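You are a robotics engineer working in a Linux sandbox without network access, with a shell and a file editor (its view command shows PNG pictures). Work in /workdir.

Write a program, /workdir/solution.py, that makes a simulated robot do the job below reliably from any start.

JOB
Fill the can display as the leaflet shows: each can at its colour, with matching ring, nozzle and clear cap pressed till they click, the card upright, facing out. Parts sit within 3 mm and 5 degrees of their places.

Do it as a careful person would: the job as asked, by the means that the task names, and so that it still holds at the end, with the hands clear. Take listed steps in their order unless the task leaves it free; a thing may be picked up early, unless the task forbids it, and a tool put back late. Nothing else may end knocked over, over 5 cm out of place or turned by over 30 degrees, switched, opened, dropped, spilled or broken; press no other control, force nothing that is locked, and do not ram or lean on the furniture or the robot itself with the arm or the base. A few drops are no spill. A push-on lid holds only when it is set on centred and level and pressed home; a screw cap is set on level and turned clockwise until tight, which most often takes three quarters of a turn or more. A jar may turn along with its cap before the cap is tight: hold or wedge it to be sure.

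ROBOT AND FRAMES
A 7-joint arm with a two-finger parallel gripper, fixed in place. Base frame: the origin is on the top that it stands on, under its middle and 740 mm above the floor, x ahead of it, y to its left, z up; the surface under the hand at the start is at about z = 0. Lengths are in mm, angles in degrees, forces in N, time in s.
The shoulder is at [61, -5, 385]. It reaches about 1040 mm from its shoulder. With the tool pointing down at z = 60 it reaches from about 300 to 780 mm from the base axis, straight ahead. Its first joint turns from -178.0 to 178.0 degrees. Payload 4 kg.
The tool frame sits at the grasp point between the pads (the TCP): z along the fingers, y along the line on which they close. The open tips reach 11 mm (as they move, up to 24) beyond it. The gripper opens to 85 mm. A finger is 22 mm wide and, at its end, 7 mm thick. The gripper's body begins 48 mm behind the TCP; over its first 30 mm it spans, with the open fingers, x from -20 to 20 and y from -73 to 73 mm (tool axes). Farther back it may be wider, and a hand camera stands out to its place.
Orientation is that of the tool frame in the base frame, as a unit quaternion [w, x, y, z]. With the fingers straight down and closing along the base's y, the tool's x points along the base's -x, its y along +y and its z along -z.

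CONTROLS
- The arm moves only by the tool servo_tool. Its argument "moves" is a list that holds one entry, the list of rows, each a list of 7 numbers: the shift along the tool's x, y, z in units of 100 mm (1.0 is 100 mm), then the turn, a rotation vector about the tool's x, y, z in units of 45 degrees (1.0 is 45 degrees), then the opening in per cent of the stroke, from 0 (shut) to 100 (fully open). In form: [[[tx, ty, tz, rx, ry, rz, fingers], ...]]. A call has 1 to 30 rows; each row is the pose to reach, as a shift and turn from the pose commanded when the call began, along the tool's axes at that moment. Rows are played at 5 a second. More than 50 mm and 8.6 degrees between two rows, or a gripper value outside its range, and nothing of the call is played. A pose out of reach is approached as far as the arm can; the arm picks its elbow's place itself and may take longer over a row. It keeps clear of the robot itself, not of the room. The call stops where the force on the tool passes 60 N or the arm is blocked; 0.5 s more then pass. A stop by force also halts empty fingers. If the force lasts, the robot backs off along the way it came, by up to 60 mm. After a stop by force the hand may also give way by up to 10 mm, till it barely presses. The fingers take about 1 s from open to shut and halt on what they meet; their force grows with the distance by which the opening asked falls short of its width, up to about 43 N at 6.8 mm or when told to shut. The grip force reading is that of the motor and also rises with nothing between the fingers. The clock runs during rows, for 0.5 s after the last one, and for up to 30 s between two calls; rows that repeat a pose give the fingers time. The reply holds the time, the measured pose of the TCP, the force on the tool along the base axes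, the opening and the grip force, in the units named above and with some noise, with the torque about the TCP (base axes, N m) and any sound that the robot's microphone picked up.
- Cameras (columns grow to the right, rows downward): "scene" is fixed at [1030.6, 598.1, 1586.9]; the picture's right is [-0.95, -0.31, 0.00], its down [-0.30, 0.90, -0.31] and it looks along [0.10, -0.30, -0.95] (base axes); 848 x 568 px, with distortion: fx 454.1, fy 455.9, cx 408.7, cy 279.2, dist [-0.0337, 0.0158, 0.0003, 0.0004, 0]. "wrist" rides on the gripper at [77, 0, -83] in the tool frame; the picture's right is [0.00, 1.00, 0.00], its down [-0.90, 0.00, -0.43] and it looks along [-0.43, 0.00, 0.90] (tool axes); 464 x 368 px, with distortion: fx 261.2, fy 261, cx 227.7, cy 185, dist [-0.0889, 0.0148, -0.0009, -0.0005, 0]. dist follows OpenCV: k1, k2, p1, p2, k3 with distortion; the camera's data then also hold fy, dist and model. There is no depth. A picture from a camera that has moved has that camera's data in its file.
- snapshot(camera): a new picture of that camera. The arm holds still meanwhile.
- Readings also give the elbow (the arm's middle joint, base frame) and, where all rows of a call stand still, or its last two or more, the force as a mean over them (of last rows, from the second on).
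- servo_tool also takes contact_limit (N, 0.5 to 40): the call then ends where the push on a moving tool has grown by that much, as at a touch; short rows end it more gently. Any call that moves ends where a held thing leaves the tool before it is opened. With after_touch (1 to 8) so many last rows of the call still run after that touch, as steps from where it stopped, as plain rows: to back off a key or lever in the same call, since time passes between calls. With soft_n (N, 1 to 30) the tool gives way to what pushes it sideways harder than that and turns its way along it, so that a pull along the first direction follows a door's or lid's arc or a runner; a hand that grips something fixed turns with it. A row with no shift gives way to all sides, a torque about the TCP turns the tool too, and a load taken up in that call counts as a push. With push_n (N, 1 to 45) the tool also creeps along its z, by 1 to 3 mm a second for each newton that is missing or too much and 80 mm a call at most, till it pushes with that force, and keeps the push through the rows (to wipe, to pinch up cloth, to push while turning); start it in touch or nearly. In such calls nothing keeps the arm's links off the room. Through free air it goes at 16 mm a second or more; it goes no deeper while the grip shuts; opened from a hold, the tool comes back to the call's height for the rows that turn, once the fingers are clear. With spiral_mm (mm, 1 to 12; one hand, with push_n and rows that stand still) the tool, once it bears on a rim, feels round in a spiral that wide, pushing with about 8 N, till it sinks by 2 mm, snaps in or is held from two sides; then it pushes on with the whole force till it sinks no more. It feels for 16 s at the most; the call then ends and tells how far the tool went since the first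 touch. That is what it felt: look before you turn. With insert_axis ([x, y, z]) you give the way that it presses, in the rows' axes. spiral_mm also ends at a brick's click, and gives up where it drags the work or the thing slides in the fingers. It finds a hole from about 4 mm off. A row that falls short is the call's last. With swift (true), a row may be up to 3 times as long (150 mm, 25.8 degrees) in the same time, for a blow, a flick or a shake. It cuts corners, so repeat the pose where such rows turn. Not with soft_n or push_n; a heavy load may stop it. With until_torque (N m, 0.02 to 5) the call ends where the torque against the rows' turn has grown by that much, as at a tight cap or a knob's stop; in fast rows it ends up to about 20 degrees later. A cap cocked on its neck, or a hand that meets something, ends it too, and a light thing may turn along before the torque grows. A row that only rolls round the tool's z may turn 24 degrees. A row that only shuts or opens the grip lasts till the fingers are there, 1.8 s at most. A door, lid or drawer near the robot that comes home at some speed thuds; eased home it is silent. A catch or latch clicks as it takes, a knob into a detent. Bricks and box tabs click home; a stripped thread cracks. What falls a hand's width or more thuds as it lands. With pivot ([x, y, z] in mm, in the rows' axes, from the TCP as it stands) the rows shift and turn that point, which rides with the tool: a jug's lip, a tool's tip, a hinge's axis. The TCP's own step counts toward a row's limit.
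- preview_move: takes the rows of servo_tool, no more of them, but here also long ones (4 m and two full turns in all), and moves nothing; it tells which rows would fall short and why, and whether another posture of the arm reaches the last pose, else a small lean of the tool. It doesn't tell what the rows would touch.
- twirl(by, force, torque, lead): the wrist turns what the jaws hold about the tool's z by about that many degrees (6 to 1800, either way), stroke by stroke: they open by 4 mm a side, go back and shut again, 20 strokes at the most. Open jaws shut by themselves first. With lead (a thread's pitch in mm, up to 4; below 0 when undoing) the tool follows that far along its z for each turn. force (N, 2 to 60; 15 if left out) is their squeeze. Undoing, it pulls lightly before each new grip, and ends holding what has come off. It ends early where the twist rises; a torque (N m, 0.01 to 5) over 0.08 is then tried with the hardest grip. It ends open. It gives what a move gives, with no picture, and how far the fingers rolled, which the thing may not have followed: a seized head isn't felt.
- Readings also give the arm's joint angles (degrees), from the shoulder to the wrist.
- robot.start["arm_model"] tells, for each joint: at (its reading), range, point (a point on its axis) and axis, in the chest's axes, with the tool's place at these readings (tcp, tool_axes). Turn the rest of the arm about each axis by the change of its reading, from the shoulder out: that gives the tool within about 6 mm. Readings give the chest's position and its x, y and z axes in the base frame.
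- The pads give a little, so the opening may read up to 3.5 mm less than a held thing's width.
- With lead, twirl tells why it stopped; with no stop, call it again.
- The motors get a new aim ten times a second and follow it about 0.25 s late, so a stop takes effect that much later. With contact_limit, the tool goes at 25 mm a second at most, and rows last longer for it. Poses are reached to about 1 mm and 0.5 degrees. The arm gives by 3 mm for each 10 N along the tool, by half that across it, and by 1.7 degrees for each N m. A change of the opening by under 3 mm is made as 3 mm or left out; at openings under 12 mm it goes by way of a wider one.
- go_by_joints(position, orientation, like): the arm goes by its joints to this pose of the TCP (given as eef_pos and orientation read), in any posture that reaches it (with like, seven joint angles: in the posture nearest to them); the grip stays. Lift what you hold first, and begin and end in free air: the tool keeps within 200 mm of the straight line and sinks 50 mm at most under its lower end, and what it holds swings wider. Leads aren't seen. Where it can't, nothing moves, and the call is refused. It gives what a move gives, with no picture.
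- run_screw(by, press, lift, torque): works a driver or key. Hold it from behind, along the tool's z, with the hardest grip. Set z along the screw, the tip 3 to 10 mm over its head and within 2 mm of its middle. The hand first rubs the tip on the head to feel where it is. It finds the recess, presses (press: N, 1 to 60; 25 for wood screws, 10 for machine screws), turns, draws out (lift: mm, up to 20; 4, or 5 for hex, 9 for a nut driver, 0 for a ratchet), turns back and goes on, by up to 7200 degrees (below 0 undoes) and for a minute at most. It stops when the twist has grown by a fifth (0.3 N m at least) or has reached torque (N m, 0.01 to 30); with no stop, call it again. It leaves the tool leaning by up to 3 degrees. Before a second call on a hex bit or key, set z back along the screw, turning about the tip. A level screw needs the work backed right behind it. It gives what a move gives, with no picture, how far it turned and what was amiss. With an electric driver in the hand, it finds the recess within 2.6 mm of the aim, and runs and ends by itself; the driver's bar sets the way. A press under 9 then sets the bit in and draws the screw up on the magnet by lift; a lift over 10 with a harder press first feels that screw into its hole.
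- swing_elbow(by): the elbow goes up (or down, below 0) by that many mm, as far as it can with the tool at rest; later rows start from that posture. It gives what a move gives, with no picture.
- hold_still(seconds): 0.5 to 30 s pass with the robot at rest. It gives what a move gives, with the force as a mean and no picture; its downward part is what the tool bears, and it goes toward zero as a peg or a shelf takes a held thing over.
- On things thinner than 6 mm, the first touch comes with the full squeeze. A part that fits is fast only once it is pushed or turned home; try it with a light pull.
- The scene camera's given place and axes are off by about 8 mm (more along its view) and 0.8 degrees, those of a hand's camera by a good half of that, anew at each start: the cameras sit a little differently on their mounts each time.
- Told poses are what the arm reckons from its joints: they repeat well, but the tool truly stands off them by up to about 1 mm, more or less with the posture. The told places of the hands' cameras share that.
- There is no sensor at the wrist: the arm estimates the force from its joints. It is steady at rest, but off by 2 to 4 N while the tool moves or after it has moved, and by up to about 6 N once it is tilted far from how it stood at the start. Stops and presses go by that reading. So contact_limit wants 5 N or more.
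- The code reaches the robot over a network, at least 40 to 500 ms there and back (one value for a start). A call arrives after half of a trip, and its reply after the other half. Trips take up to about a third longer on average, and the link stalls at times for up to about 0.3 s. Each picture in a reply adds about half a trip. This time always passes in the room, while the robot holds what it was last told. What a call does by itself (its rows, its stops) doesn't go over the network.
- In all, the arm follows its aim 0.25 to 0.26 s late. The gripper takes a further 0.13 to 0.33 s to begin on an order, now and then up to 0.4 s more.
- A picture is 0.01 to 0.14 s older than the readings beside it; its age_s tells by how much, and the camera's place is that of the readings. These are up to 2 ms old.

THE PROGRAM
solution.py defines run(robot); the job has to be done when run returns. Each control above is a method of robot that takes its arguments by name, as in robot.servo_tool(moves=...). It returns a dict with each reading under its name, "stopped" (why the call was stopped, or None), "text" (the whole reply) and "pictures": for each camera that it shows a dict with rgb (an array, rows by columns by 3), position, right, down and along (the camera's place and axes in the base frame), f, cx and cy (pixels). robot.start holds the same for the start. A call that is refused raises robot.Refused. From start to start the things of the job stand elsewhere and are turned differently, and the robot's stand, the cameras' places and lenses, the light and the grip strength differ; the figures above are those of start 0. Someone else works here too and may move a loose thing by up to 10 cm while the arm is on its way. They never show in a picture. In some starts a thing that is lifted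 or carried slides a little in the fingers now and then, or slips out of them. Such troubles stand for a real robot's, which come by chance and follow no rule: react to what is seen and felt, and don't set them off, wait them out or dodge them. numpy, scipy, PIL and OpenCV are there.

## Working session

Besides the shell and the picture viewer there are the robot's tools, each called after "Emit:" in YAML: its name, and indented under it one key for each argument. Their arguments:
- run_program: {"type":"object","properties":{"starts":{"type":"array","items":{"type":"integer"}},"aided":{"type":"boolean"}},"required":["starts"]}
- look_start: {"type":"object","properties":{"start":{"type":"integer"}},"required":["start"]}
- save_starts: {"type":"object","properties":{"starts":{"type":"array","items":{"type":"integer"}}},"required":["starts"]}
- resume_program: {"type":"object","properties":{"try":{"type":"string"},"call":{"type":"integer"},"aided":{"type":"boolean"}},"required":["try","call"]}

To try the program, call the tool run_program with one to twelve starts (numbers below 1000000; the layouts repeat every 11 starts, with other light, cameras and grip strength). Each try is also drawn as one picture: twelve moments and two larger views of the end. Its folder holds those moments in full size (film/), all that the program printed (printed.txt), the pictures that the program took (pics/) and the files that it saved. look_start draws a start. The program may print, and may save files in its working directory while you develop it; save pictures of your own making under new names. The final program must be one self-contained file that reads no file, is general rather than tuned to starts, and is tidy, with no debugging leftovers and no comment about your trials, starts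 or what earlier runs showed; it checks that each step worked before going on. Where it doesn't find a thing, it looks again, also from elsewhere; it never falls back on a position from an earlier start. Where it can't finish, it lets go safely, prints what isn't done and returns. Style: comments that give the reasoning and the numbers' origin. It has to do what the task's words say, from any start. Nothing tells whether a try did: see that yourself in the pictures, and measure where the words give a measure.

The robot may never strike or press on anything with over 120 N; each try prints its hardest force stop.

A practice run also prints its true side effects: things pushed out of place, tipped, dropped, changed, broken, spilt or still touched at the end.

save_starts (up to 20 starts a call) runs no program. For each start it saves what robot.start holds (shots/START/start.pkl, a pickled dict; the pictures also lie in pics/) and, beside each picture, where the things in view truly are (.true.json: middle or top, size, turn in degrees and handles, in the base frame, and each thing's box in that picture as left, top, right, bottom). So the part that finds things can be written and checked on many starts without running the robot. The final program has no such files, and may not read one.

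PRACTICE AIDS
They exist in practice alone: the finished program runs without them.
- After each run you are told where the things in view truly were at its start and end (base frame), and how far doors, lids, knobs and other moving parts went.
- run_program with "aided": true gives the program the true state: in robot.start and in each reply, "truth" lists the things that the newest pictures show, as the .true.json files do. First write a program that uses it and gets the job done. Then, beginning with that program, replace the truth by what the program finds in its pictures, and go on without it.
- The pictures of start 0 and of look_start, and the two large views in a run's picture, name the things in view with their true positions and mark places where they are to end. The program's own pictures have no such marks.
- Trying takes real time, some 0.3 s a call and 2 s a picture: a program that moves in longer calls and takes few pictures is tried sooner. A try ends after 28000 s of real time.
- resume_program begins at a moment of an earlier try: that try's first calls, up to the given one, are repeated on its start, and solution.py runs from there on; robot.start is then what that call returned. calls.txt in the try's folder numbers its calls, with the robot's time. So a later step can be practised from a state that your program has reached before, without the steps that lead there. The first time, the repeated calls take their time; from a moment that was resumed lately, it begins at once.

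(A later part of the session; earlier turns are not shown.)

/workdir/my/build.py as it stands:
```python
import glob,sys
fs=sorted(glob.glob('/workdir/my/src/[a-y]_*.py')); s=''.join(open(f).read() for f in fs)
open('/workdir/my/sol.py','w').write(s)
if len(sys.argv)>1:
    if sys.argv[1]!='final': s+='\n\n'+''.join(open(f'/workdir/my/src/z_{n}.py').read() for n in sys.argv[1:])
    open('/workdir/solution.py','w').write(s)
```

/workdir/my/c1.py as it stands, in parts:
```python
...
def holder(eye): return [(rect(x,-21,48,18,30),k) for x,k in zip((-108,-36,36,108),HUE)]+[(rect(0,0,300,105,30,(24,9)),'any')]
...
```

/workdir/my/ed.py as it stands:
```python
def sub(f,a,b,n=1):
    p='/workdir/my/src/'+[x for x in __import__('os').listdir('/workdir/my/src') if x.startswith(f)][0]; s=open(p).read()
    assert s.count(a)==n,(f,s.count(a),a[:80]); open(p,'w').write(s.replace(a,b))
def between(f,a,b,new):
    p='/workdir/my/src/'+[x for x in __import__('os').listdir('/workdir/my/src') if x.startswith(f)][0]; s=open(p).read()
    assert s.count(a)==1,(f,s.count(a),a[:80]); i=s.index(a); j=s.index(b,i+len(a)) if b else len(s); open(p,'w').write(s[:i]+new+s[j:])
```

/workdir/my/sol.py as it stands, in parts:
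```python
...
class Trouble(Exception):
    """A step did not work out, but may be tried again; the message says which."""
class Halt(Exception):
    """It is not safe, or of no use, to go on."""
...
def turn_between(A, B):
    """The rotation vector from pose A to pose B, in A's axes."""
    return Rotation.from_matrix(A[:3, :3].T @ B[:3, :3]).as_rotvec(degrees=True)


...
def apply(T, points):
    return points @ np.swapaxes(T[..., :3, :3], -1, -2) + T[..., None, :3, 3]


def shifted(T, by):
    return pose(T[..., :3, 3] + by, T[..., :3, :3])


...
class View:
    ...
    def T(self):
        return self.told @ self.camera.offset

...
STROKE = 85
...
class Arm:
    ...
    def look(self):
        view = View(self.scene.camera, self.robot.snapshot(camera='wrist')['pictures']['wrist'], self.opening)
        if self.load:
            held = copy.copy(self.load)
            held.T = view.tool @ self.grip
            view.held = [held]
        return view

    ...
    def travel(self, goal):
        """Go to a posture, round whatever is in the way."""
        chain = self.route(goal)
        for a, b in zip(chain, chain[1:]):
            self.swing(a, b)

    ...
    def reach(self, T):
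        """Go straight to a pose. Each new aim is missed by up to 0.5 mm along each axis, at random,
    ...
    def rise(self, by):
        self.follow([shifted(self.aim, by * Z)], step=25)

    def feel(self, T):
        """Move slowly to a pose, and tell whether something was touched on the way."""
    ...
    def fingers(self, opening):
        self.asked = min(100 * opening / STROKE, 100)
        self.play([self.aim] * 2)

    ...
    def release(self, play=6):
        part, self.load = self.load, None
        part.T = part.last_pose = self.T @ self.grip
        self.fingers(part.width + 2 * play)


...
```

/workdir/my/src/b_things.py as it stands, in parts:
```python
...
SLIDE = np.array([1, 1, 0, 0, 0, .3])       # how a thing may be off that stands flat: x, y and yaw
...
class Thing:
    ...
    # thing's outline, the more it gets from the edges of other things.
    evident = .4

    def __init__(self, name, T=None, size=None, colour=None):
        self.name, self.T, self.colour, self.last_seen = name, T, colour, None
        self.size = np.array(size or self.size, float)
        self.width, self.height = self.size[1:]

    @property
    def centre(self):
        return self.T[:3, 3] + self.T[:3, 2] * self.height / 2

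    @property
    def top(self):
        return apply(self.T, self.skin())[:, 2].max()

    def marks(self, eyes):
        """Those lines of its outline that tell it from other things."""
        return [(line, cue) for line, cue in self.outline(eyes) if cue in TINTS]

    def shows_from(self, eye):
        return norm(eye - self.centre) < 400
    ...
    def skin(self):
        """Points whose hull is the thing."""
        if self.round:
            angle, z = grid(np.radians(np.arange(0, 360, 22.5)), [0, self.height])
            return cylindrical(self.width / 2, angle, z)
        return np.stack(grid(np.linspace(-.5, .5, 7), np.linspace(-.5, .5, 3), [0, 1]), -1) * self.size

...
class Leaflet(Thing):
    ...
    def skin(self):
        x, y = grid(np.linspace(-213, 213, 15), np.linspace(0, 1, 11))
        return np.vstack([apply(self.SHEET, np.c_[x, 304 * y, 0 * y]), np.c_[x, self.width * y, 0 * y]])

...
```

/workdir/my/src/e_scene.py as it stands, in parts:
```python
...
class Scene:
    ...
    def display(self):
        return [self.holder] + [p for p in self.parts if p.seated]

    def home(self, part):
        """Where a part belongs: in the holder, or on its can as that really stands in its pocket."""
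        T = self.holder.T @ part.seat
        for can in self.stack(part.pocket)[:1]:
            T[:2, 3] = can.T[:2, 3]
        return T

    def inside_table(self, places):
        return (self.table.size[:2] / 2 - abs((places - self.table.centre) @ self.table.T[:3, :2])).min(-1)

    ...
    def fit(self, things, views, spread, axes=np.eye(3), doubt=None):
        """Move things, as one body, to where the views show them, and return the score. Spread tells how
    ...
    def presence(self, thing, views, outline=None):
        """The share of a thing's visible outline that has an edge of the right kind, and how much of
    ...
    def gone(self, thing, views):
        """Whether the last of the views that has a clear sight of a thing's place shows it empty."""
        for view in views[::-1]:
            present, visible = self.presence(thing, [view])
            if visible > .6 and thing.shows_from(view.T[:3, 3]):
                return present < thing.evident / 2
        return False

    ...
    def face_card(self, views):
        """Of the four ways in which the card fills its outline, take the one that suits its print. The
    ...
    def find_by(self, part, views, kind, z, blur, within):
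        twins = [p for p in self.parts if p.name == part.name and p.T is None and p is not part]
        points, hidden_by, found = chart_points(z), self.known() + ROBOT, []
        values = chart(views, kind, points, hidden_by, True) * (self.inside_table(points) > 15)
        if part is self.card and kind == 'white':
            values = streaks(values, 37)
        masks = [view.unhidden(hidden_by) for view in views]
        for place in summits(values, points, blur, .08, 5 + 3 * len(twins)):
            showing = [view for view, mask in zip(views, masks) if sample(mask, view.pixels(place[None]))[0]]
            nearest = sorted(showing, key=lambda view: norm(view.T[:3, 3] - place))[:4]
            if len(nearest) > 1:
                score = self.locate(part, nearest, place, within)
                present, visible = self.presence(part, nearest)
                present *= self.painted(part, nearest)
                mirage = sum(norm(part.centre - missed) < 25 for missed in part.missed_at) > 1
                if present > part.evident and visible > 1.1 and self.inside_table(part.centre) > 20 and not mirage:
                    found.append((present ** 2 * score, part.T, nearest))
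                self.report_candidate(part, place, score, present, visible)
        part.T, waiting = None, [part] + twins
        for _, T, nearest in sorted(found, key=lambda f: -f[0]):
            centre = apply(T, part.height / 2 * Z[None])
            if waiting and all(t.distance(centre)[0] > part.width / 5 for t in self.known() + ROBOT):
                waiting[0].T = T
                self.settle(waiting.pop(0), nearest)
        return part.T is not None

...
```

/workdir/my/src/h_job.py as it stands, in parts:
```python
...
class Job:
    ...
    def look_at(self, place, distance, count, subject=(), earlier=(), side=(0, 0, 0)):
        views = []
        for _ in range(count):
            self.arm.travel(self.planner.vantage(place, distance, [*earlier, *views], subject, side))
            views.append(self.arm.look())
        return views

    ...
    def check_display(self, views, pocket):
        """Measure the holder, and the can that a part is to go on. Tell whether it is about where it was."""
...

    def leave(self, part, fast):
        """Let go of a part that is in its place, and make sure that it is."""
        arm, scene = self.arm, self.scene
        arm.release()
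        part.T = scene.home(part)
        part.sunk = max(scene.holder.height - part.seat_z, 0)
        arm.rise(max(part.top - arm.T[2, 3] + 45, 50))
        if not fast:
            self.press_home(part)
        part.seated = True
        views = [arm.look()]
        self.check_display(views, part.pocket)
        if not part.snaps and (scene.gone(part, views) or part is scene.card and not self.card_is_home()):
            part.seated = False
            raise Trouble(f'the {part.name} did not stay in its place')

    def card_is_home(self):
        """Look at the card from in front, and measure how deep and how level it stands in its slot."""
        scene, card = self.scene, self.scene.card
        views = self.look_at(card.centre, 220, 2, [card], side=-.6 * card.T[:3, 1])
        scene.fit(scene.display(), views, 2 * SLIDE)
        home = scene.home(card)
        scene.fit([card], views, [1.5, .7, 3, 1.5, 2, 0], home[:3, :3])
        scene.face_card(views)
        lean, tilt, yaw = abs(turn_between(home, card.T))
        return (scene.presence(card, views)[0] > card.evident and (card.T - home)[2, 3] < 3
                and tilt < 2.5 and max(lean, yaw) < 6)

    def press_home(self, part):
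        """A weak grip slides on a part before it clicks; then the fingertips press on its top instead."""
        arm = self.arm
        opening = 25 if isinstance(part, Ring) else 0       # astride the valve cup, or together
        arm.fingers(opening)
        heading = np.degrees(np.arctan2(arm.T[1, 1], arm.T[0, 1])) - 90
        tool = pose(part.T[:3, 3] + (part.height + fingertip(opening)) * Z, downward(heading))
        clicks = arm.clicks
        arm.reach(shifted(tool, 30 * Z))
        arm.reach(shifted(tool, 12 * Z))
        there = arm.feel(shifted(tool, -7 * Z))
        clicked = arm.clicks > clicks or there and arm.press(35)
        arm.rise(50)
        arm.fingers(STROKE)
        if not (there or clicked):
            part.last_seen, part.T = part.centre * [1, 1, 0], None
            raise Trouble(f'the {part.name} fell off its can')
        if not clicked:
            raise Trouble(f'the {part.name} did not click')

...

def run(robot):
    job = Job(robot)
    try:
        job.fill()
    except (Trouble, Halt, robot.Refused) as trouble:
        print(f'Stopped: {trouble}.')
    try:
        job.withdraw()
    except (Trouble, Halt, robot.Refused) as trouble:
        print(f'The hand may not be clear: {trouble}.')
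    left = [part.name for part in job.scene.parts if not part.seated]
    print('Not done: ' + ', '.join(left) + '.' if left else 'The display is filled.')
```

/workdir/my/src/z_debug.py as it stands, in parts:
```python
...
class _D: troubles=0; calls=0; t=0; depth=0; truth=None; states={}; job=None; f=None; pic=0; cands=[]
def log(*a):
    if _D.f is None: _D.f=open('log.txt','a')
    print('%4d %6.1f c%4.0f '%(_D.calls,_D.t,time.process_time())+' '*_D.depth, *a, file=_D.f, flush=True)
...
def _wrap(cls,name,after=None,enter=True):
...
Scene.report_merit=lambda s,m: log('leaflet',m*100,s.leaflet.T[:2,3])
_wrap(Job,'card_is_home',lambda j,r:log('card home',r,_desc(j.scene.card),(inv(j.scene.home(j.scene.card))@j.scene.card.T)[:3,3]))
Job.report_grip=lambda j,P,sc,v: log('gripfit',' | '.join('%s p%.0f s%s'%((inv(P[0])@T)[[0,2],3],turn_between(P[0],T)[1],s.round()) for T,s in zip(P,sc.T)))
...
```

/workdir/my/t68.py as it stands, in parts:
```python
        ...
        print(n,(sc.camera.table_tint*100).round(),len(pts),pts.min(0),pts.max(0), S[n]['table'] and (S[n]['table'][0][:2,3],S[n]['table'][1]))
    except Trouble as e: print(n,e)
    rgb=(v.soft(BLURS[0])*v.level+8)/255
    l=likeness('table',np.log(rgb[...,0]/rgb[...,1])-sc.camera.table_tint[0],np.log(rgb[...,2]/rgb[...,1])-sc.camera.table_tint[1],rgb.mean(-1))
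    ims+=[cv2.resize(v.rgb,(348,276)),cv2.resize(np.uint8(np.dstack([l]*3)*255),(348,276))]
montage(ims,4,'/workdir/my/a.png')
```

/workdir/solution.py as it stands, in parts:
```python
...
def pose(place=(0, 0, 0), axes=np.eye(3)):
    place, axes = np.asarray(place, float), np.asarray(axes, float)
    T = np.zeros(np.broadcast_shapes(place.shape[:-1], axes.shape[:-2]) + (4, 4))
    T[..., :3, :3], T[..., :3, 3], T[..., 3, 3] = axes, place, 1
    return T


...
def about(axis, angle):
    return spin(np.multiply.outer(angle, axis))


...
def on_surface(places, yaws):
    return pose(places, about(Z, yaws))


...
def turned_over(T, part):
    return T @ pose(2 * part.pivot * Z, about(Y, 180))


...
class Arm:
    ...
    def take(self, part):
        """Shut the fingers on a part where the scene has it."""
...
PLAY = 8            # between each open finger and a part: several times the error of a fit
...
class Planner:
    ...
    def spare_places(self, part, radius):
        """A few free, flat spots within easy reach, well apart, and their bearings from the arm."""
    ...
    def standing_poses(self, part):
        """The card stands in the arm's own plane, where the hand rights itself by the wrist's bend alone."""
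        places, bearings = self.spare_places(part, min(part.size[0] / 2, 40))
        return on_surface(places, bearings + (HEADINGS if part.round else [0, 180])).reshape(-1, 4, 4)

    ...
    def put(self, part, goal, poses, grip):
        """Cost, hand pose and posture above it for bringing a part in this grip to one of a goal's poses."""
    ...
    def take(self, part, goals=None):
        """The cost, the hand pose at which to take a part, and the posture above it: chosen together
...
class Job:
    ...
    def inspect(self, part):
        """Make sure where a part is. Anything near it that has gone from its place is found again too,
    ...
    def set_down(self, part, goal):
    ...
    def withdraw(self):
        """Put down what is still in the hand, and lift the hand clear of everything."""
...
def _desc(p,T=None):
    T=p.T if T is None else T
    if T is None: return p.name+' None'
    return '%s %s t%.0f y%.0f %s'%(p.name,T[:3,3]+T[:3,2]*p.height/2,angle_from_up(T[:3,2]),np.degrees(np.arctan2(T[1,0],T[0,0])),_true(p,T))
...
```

```bash
cd /workdir/my; for s in 47 52; do grep -A200 "did not stay" /workdir/runs/036_start$s/log.txt | grep -v " \. \| pic " | cut -c1-190 | head -40; echo; done
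```

```text
 590 1122.0 c  91     !! TROUBLE the card did not stay in its place
 590 1122.0 c  91  > pick card
 591 1125.4 c  91   > inspect card
 596 1134.6 c  91   = card [522.5 232.9  40.5] t0 y173 ERR [ 0.5  0.9 -0.5] tilt 0/3 dyaw-0.1 pres [0.9, 0.93]
 596 1134.6 c  91   !! TROUBLE the hand finds no room to take the card
 596 1134.6 c  91  > pick card
 597 1137.1 c  91   > inspect card
 609 1160.4 c  93       cand card [509. 142.  32.] t3 s156 p0.49 v0.7
 609 1160.4 c  94       cand card [ 894. -286.   34.] t7 s275 p0.72 v1.0
 609 1160.4 c  95    find ['card None']
 609 1160.4 c  95    > search card
 615 1178.8 c  96        cand card [ 778. -111.   -4.] t69 s279 p0.95 v2.0
 615 1178.8 c  96     find ['card [ 777.7 -110.9   -4.4] t69 y-147 ERR [ 255.7 -342.9  -45.4] tilt 69/3 dyaw40.0']
 620 1189.2 c  97    find ['card None']
 620 1189.2 c  97    > search card
 627 1203.9 c  98        cand card [ 791. -398.   38.] t11 s543 p0.36 v3.0
 627 1203.9 c  98        cand card [1038. -158.   42.] t14 s351 p0.56 v2.0
 627 1203.9 c  99        cand card [ 824. -377.   36.] t7 s588 p0.40 v3.0
 627 1203.9 c  99        cand card [ 797. -404.   34.] t11 s534 p0.39 v2.8
 627 1203.9 c  99     find ['card None']
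 632 1226.4 c 100        cand card [ 714. -451.   42.] t13 s474 p0.39 v2.9
 632 1226.4 c 100        cand card [ 709. -493.   30.] t16 s362 p0.67 v2.0
 632 1226.4 c 100        cand card [ 701. -482.   36.] t19 s493 p0.71 v2.5
 632 1226.4 c 101        cand card [ 773. -390.   33.] t16 s555 p0.43 v3.7
 632 1226.4 c 101        cand card [1039. -160.   40.] t13 s722 p0.50 v4.0
 632 1226.4 c 102        cand card [ 781. -415.   34.] t12 s646 p0.45 v3.3
 632 1226.4 c 102        cand card [ 709. -492.   31.] t8 s451 p0.44 v2.3
 632 1226.4 c 102     find ['card None']
 636 1246.5 c 103        cand card [ 708. -493.   30.] t16 s350 p0.66 v1.9
 636 1246.5 c 104        cand card [ 710. -476.   37.] t15 s344 p0.66 v2.0
 636 1246.5 c 104        cand card [ 819. -386.   32.] t6 s977 p0.65 v3.7
 636 1246.5 c 105        cand card [1040. -160.   39.] t11 s745 p0.45 v3.9
 636 1246.5 c 105        cand card [ 781. -420.   38.] t10 s596 p0.60 v3.4
 636 1246.5 c 106     find ['card None']
 640 1260.7 c 107        cand card [ 795. -359.   38.] t2 s533 p0.30 v1.8
 640 1260.7 c 107        cand card [ 723. -471.   34.] t9 s360 p0.61 v2.0
 640 1260.7 c 107        cand card [ 708. -466.   34.] t12 s371 p0.64 v2.0
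 640 1260.7 c 108        cand card [1036. -168.   35.] t11 s698 p0.46 v3.8
 640 1260.7 c 108        cand card [ 741. -458.   32.] t10 s449 p0.68 v2.5
 640 1260.7 c 109     find ['card None']

 677 1308.6 c  98     !! TROUBLE the card did not stay in its place
 677 1308.6 c  98  > pick card
 678 1311.7 c  98   > inspect card
 685 1326.5 c  98   = card [612.1  69.7  43.8] t9 y69 ERR [-4.9 -0.3  2.8] tilt 9/3 dyaw-178.7 pres [0.83, 0.84]
 685 1326.5 c  99   !! TROUBLE the hand finds no room to take the card
 685 1326.5 c  99  > pick card
 686 1329.0 c  99   > inspect card
 694 1346.9 c  99   = card [613.4  69.3  45.2] t7 y69 ERR [-3.6 -0.7  4.2] tilt 7/3 dyaw-179.0 pres [0.81, 0.88]
 694 1346.9 c 100   !! TROUBLE the hand finds no room to take the card
 694 1346.9 c 100  > pick card
 695 1349.3 c 100   > inspect card
 703 1367.5 c 100   = card [613.6  67.9  46.4] t9 y70 ERR [-3.4 -2.1  5.4] tilt 9/3 dyaw-178.4 pres [0.77, 0.88]
 703 1367.5 c 101   !! TROUBLE the hand finds no room to take the card
 703 1367.5 c 101  > pick card
 704 1369.9 c 101   > inspect card
 712 1387.9 c 101   = card [613.8  67.3  47. ] t9 y-110 ERR [-3.2 -2.7  6. ] tilt 9/3 dyaw1.8 pres [0.76, 0.88]
 712 1387.9 c 102   !! TROUBLE the hand finds no room to take the card
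 712 1387.9 c 102  > pick card
 713 1390.3 c 102   > inspect card
 719 1400.5 c 102   = card [613.5  67.2  47.8] t10 y-110 ERR [-3.5 -2.8  6.8] tilt 10/3 dyaw1.7 pres [0.86, 0.78]
 719 1400.5 c 103   !! TROUBLE the hand finds no room to take the card
 719 1400.5 c 103  > pick card
 720 1402.8 c 103   > inspect card
 728 1420.7 c 103   = card [613.6  67.2  47.6] t9 y-110 ERR [-3.4 -2.8  6.6] tilt 9/3 dyaw1.7 pres [0.87, 0.78]
 728 1420.7 c 104   !! TROUBLE the hand finds no room to take the card
 728 1420.7 c 104  > withdraw
 729 1424.0 c 104  END
```

```bash
cd /workdir/my; cat > e35.py <<'E'
from ed import *
sub('b',"""    def marks(self, eyes):
        \"\"\"Those lines""","""    @property
    def bottom(self):
        return apply(self.T, self.skin())[:, 2].min()

    def marks(self, eyes):
        \"\"\"Those lines""")
sub('e',"""                if present > part.evident and visible > 1.1 and self.inside_table(part.centre) > 20 and not mirage:
""","""                on_table = self.inside_table(part.centre) > 20 and part.bottom > -12
                if present > part.evident and visible > 1.1 and on_table and not mirage:
""")
between('h',"    def leave(self","    def press_home(",'''    def leave(self, part, fast):
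        """Let go of a part that is in its place, and make sure that it is."""
        arm, scene, tool = self.arm, self.scene, self.arm.aim
        arm.release()
        part.T = part.last_pose = scene.home(part)
        part.sunk = max(scene.holder.height - part.seat_z, 0)
        arm.rise(max(part.top - arm.T[2, 3] + 45, 50))
        if not fast:
            self.press_home(part)
        if part is scene.card:
            self.see_card_home(tool)
        part.seated = True
        views = [arm.look()]
        self.check_display(views, part.pocket)
        if isinstance(part, Can) and scene.gone(part, views):
            part.seated = False
            raise Trouble(f'the {part.name} did not stay in its place')

    def see_card_home(self, tool):
        """Look at the card from in front, and measure how deep and how level it stands in its slot. There is
        no room to take it again; if it has stuck, the shut fingers come back to where they left it and push."""
        arm, scene, card, above = self.arm, self.scene, self.scene.card, self.arm.joints
        for _ in range(3):
            views = self.look_at(card.centre, 220, 2, [card], side=-.6 * card.T[:3, 1])
            scene.fit(scene.display(), views, 2 * SLIDE)
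            card.T = home = scene.home(card)
            scene.fit([card], views, [1.5, .7, 3, 1.5, 2, 0], home[:3, :3])
            scene.face_card(views)
            lean, tilt, yaw = abs(turn_between(home, card.T))
            if scene.presence(card, views)[0] < card.evident / 2:
                raise Trouble('the card did not stay in its place')
            if (card.T - home)[2, 3] < 3 and tilt < 2.5 and max(lean, yaw) < 6:
                return
            card.T = home
            arm.travel(above)
            arm.fingers(0)
            arm.reach(shifted(tool, 22 * Z))
            arm.feel(tool)
            arm.rise(60)
            arm.fingers(STROKE)
        raise Halt('the card does not stand right in its slot')

''')
between('h',"def run(robot):",None,'''def run(robot):
    job = Job(robot)
    # Whatever ends the work, the hand lets go and leaves.
    for step, failure in ((job.fill, 'Stopped'), (job.withdraw, 'The hand may not be clear')):
        try:
            step()
        except Exception as trouble:
            print(f'{failure}: {trouble}.')
    left = [part.name for part in job.scene.parts if not part.seated]
    print('Not done: ' + ', '.join(left) + '.' if left else 'The display is filled.')
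''')
sub('z_debug',"""_wrap(Job,'card_is_home',lambda j,r:log('card home',r,""","""_wrap(Job,'see_card_home',lambda j,r,*a:log('card home',r,""")
sub('z_debug',"""        except Trouble as e:
            if not hasattr(e,'told'):
                e.told=1; log('!! TROUBLE',e); _D.troubles+=1
                if _D.troubles>=_MAXT: raise RuntimeError('too many troubles')
            raise
""","""        except Trouble as e:
            if not hasattr(e,'told'):
                e.told=1; log('!! TROUBLE',e); _D.troubles+=1
                if _D.troubles==_MAXT: raise RuntimeError('too many troubles')
            raise
        except Exception as e:
            if not hasattr(e,'told'): e.told=1; log('!! EXC',traceback.format_exc())
            raise
""")
E
python e35.py; cat ed.py; python build.py debug; grep -n "riders\|display()" src/[a-h]*.py
```

```text
def sub(f,a,b,n=1):
    p='/workdir/my/src/'+[x for x in __import__('os').listdir('/workdir/my/src') if x.startswith(f)][0]; s=open(p).read()
    assert s.count(a)==n,(f,s.count(a),a[:80]); open(p,'w').write(s.replace(a,b))
def between(f,a,b,new):
    p='/workdir/my/src/'+[x for x in __import__('os').listdir('/workdir/my/src') if x.startswith(f)][0]; s=open(p).read()
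    assert s.count(a)==1,(f,s.count(a),a[:80]); i=s.index(a); j=s.index(b,i+len(a)) if b else len(s); open(p,'w').write(s[:i]+new+s[j:])
src/e_scene.py:239:        riders = self.display()[1:]
src/e_scene.py:240:        hidden_by = self.known([holder] + riders)
src/e_scene.py:253:        for part in riders:
src/h_job.py:360:        scene.fit(scene.display(), views, 2 * SLIDE)
src/h_job.py:487:            scene.fit(scene.display(), views, 2 * SLIDE)
```

```bash
cd /workdir/my; cat > src/z_exp4.py <<'E'

_MAXT=20
_fp4=Job.fit_part; _done4=set()
def _fit4(j,p):
    sc,arm,pl=j.scene,j.arm,j.planner
    def move(p,goal):
        cost,tool,above=pl.take(p,[(goal,0)])
        if tool is None: log('no plan'); return False
        arm.fingers(p.width+2*PLAY); arm.travel(above); arm.reach(shifted(tool,12*Z)); arm.feel(tool); arm.reach(tool); arm.take(p); arm.rise(90)
        cost,tool,above=pl.put(p,goal,goal(p),arm.grip)
        g=tool@arm.grip; arm.travel(above); j.set_down(p,g); return True
    def inverted(p): return turned_over(pl.standing_poses(p),p)
    def lying(p):
        places, bearings = pl.spare_places(p, 25)
        poses = on_surface(places + p.width / 2 * Z, bearings + np.arange(0, 360, 90)).reshape(-1, 4, 4)@ pose(-p.height / 2 * X, about(Y, 90))
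        return np.vstack([poses, poses @ pose(axes=about(Z, 180))])
    if p.snaps and type(p) not in _done4 and not p.seated:
        _done4.add(type(p)); log('#### ARRANGE',p.name)
        try:
            arm.fingers(STROKE); j.inspect(p)
            if not p.toppled and move(p,lying):
                arm.fingers(STROKE); j.inspect(p)
                if int(j.scene.holder.T[0,3]+len(_done4))%3 and p.lying: move(p,inverted)
            log('ARRANGED',_desc(p))
            p.last_seen,p.T,p.last_pose=p.centre*[1,1,0]+[20,-20,0],None,np.eye(4)
        except Trouble:
            if arm.load: j.withdraw()
    _fp4(j,p)
Job.fit_part=_fit4
E
python build.py debug exp4; python -c "import ast;ast.parse(open('/workdir/solution.py').read())"
```

```text
(no output)
```

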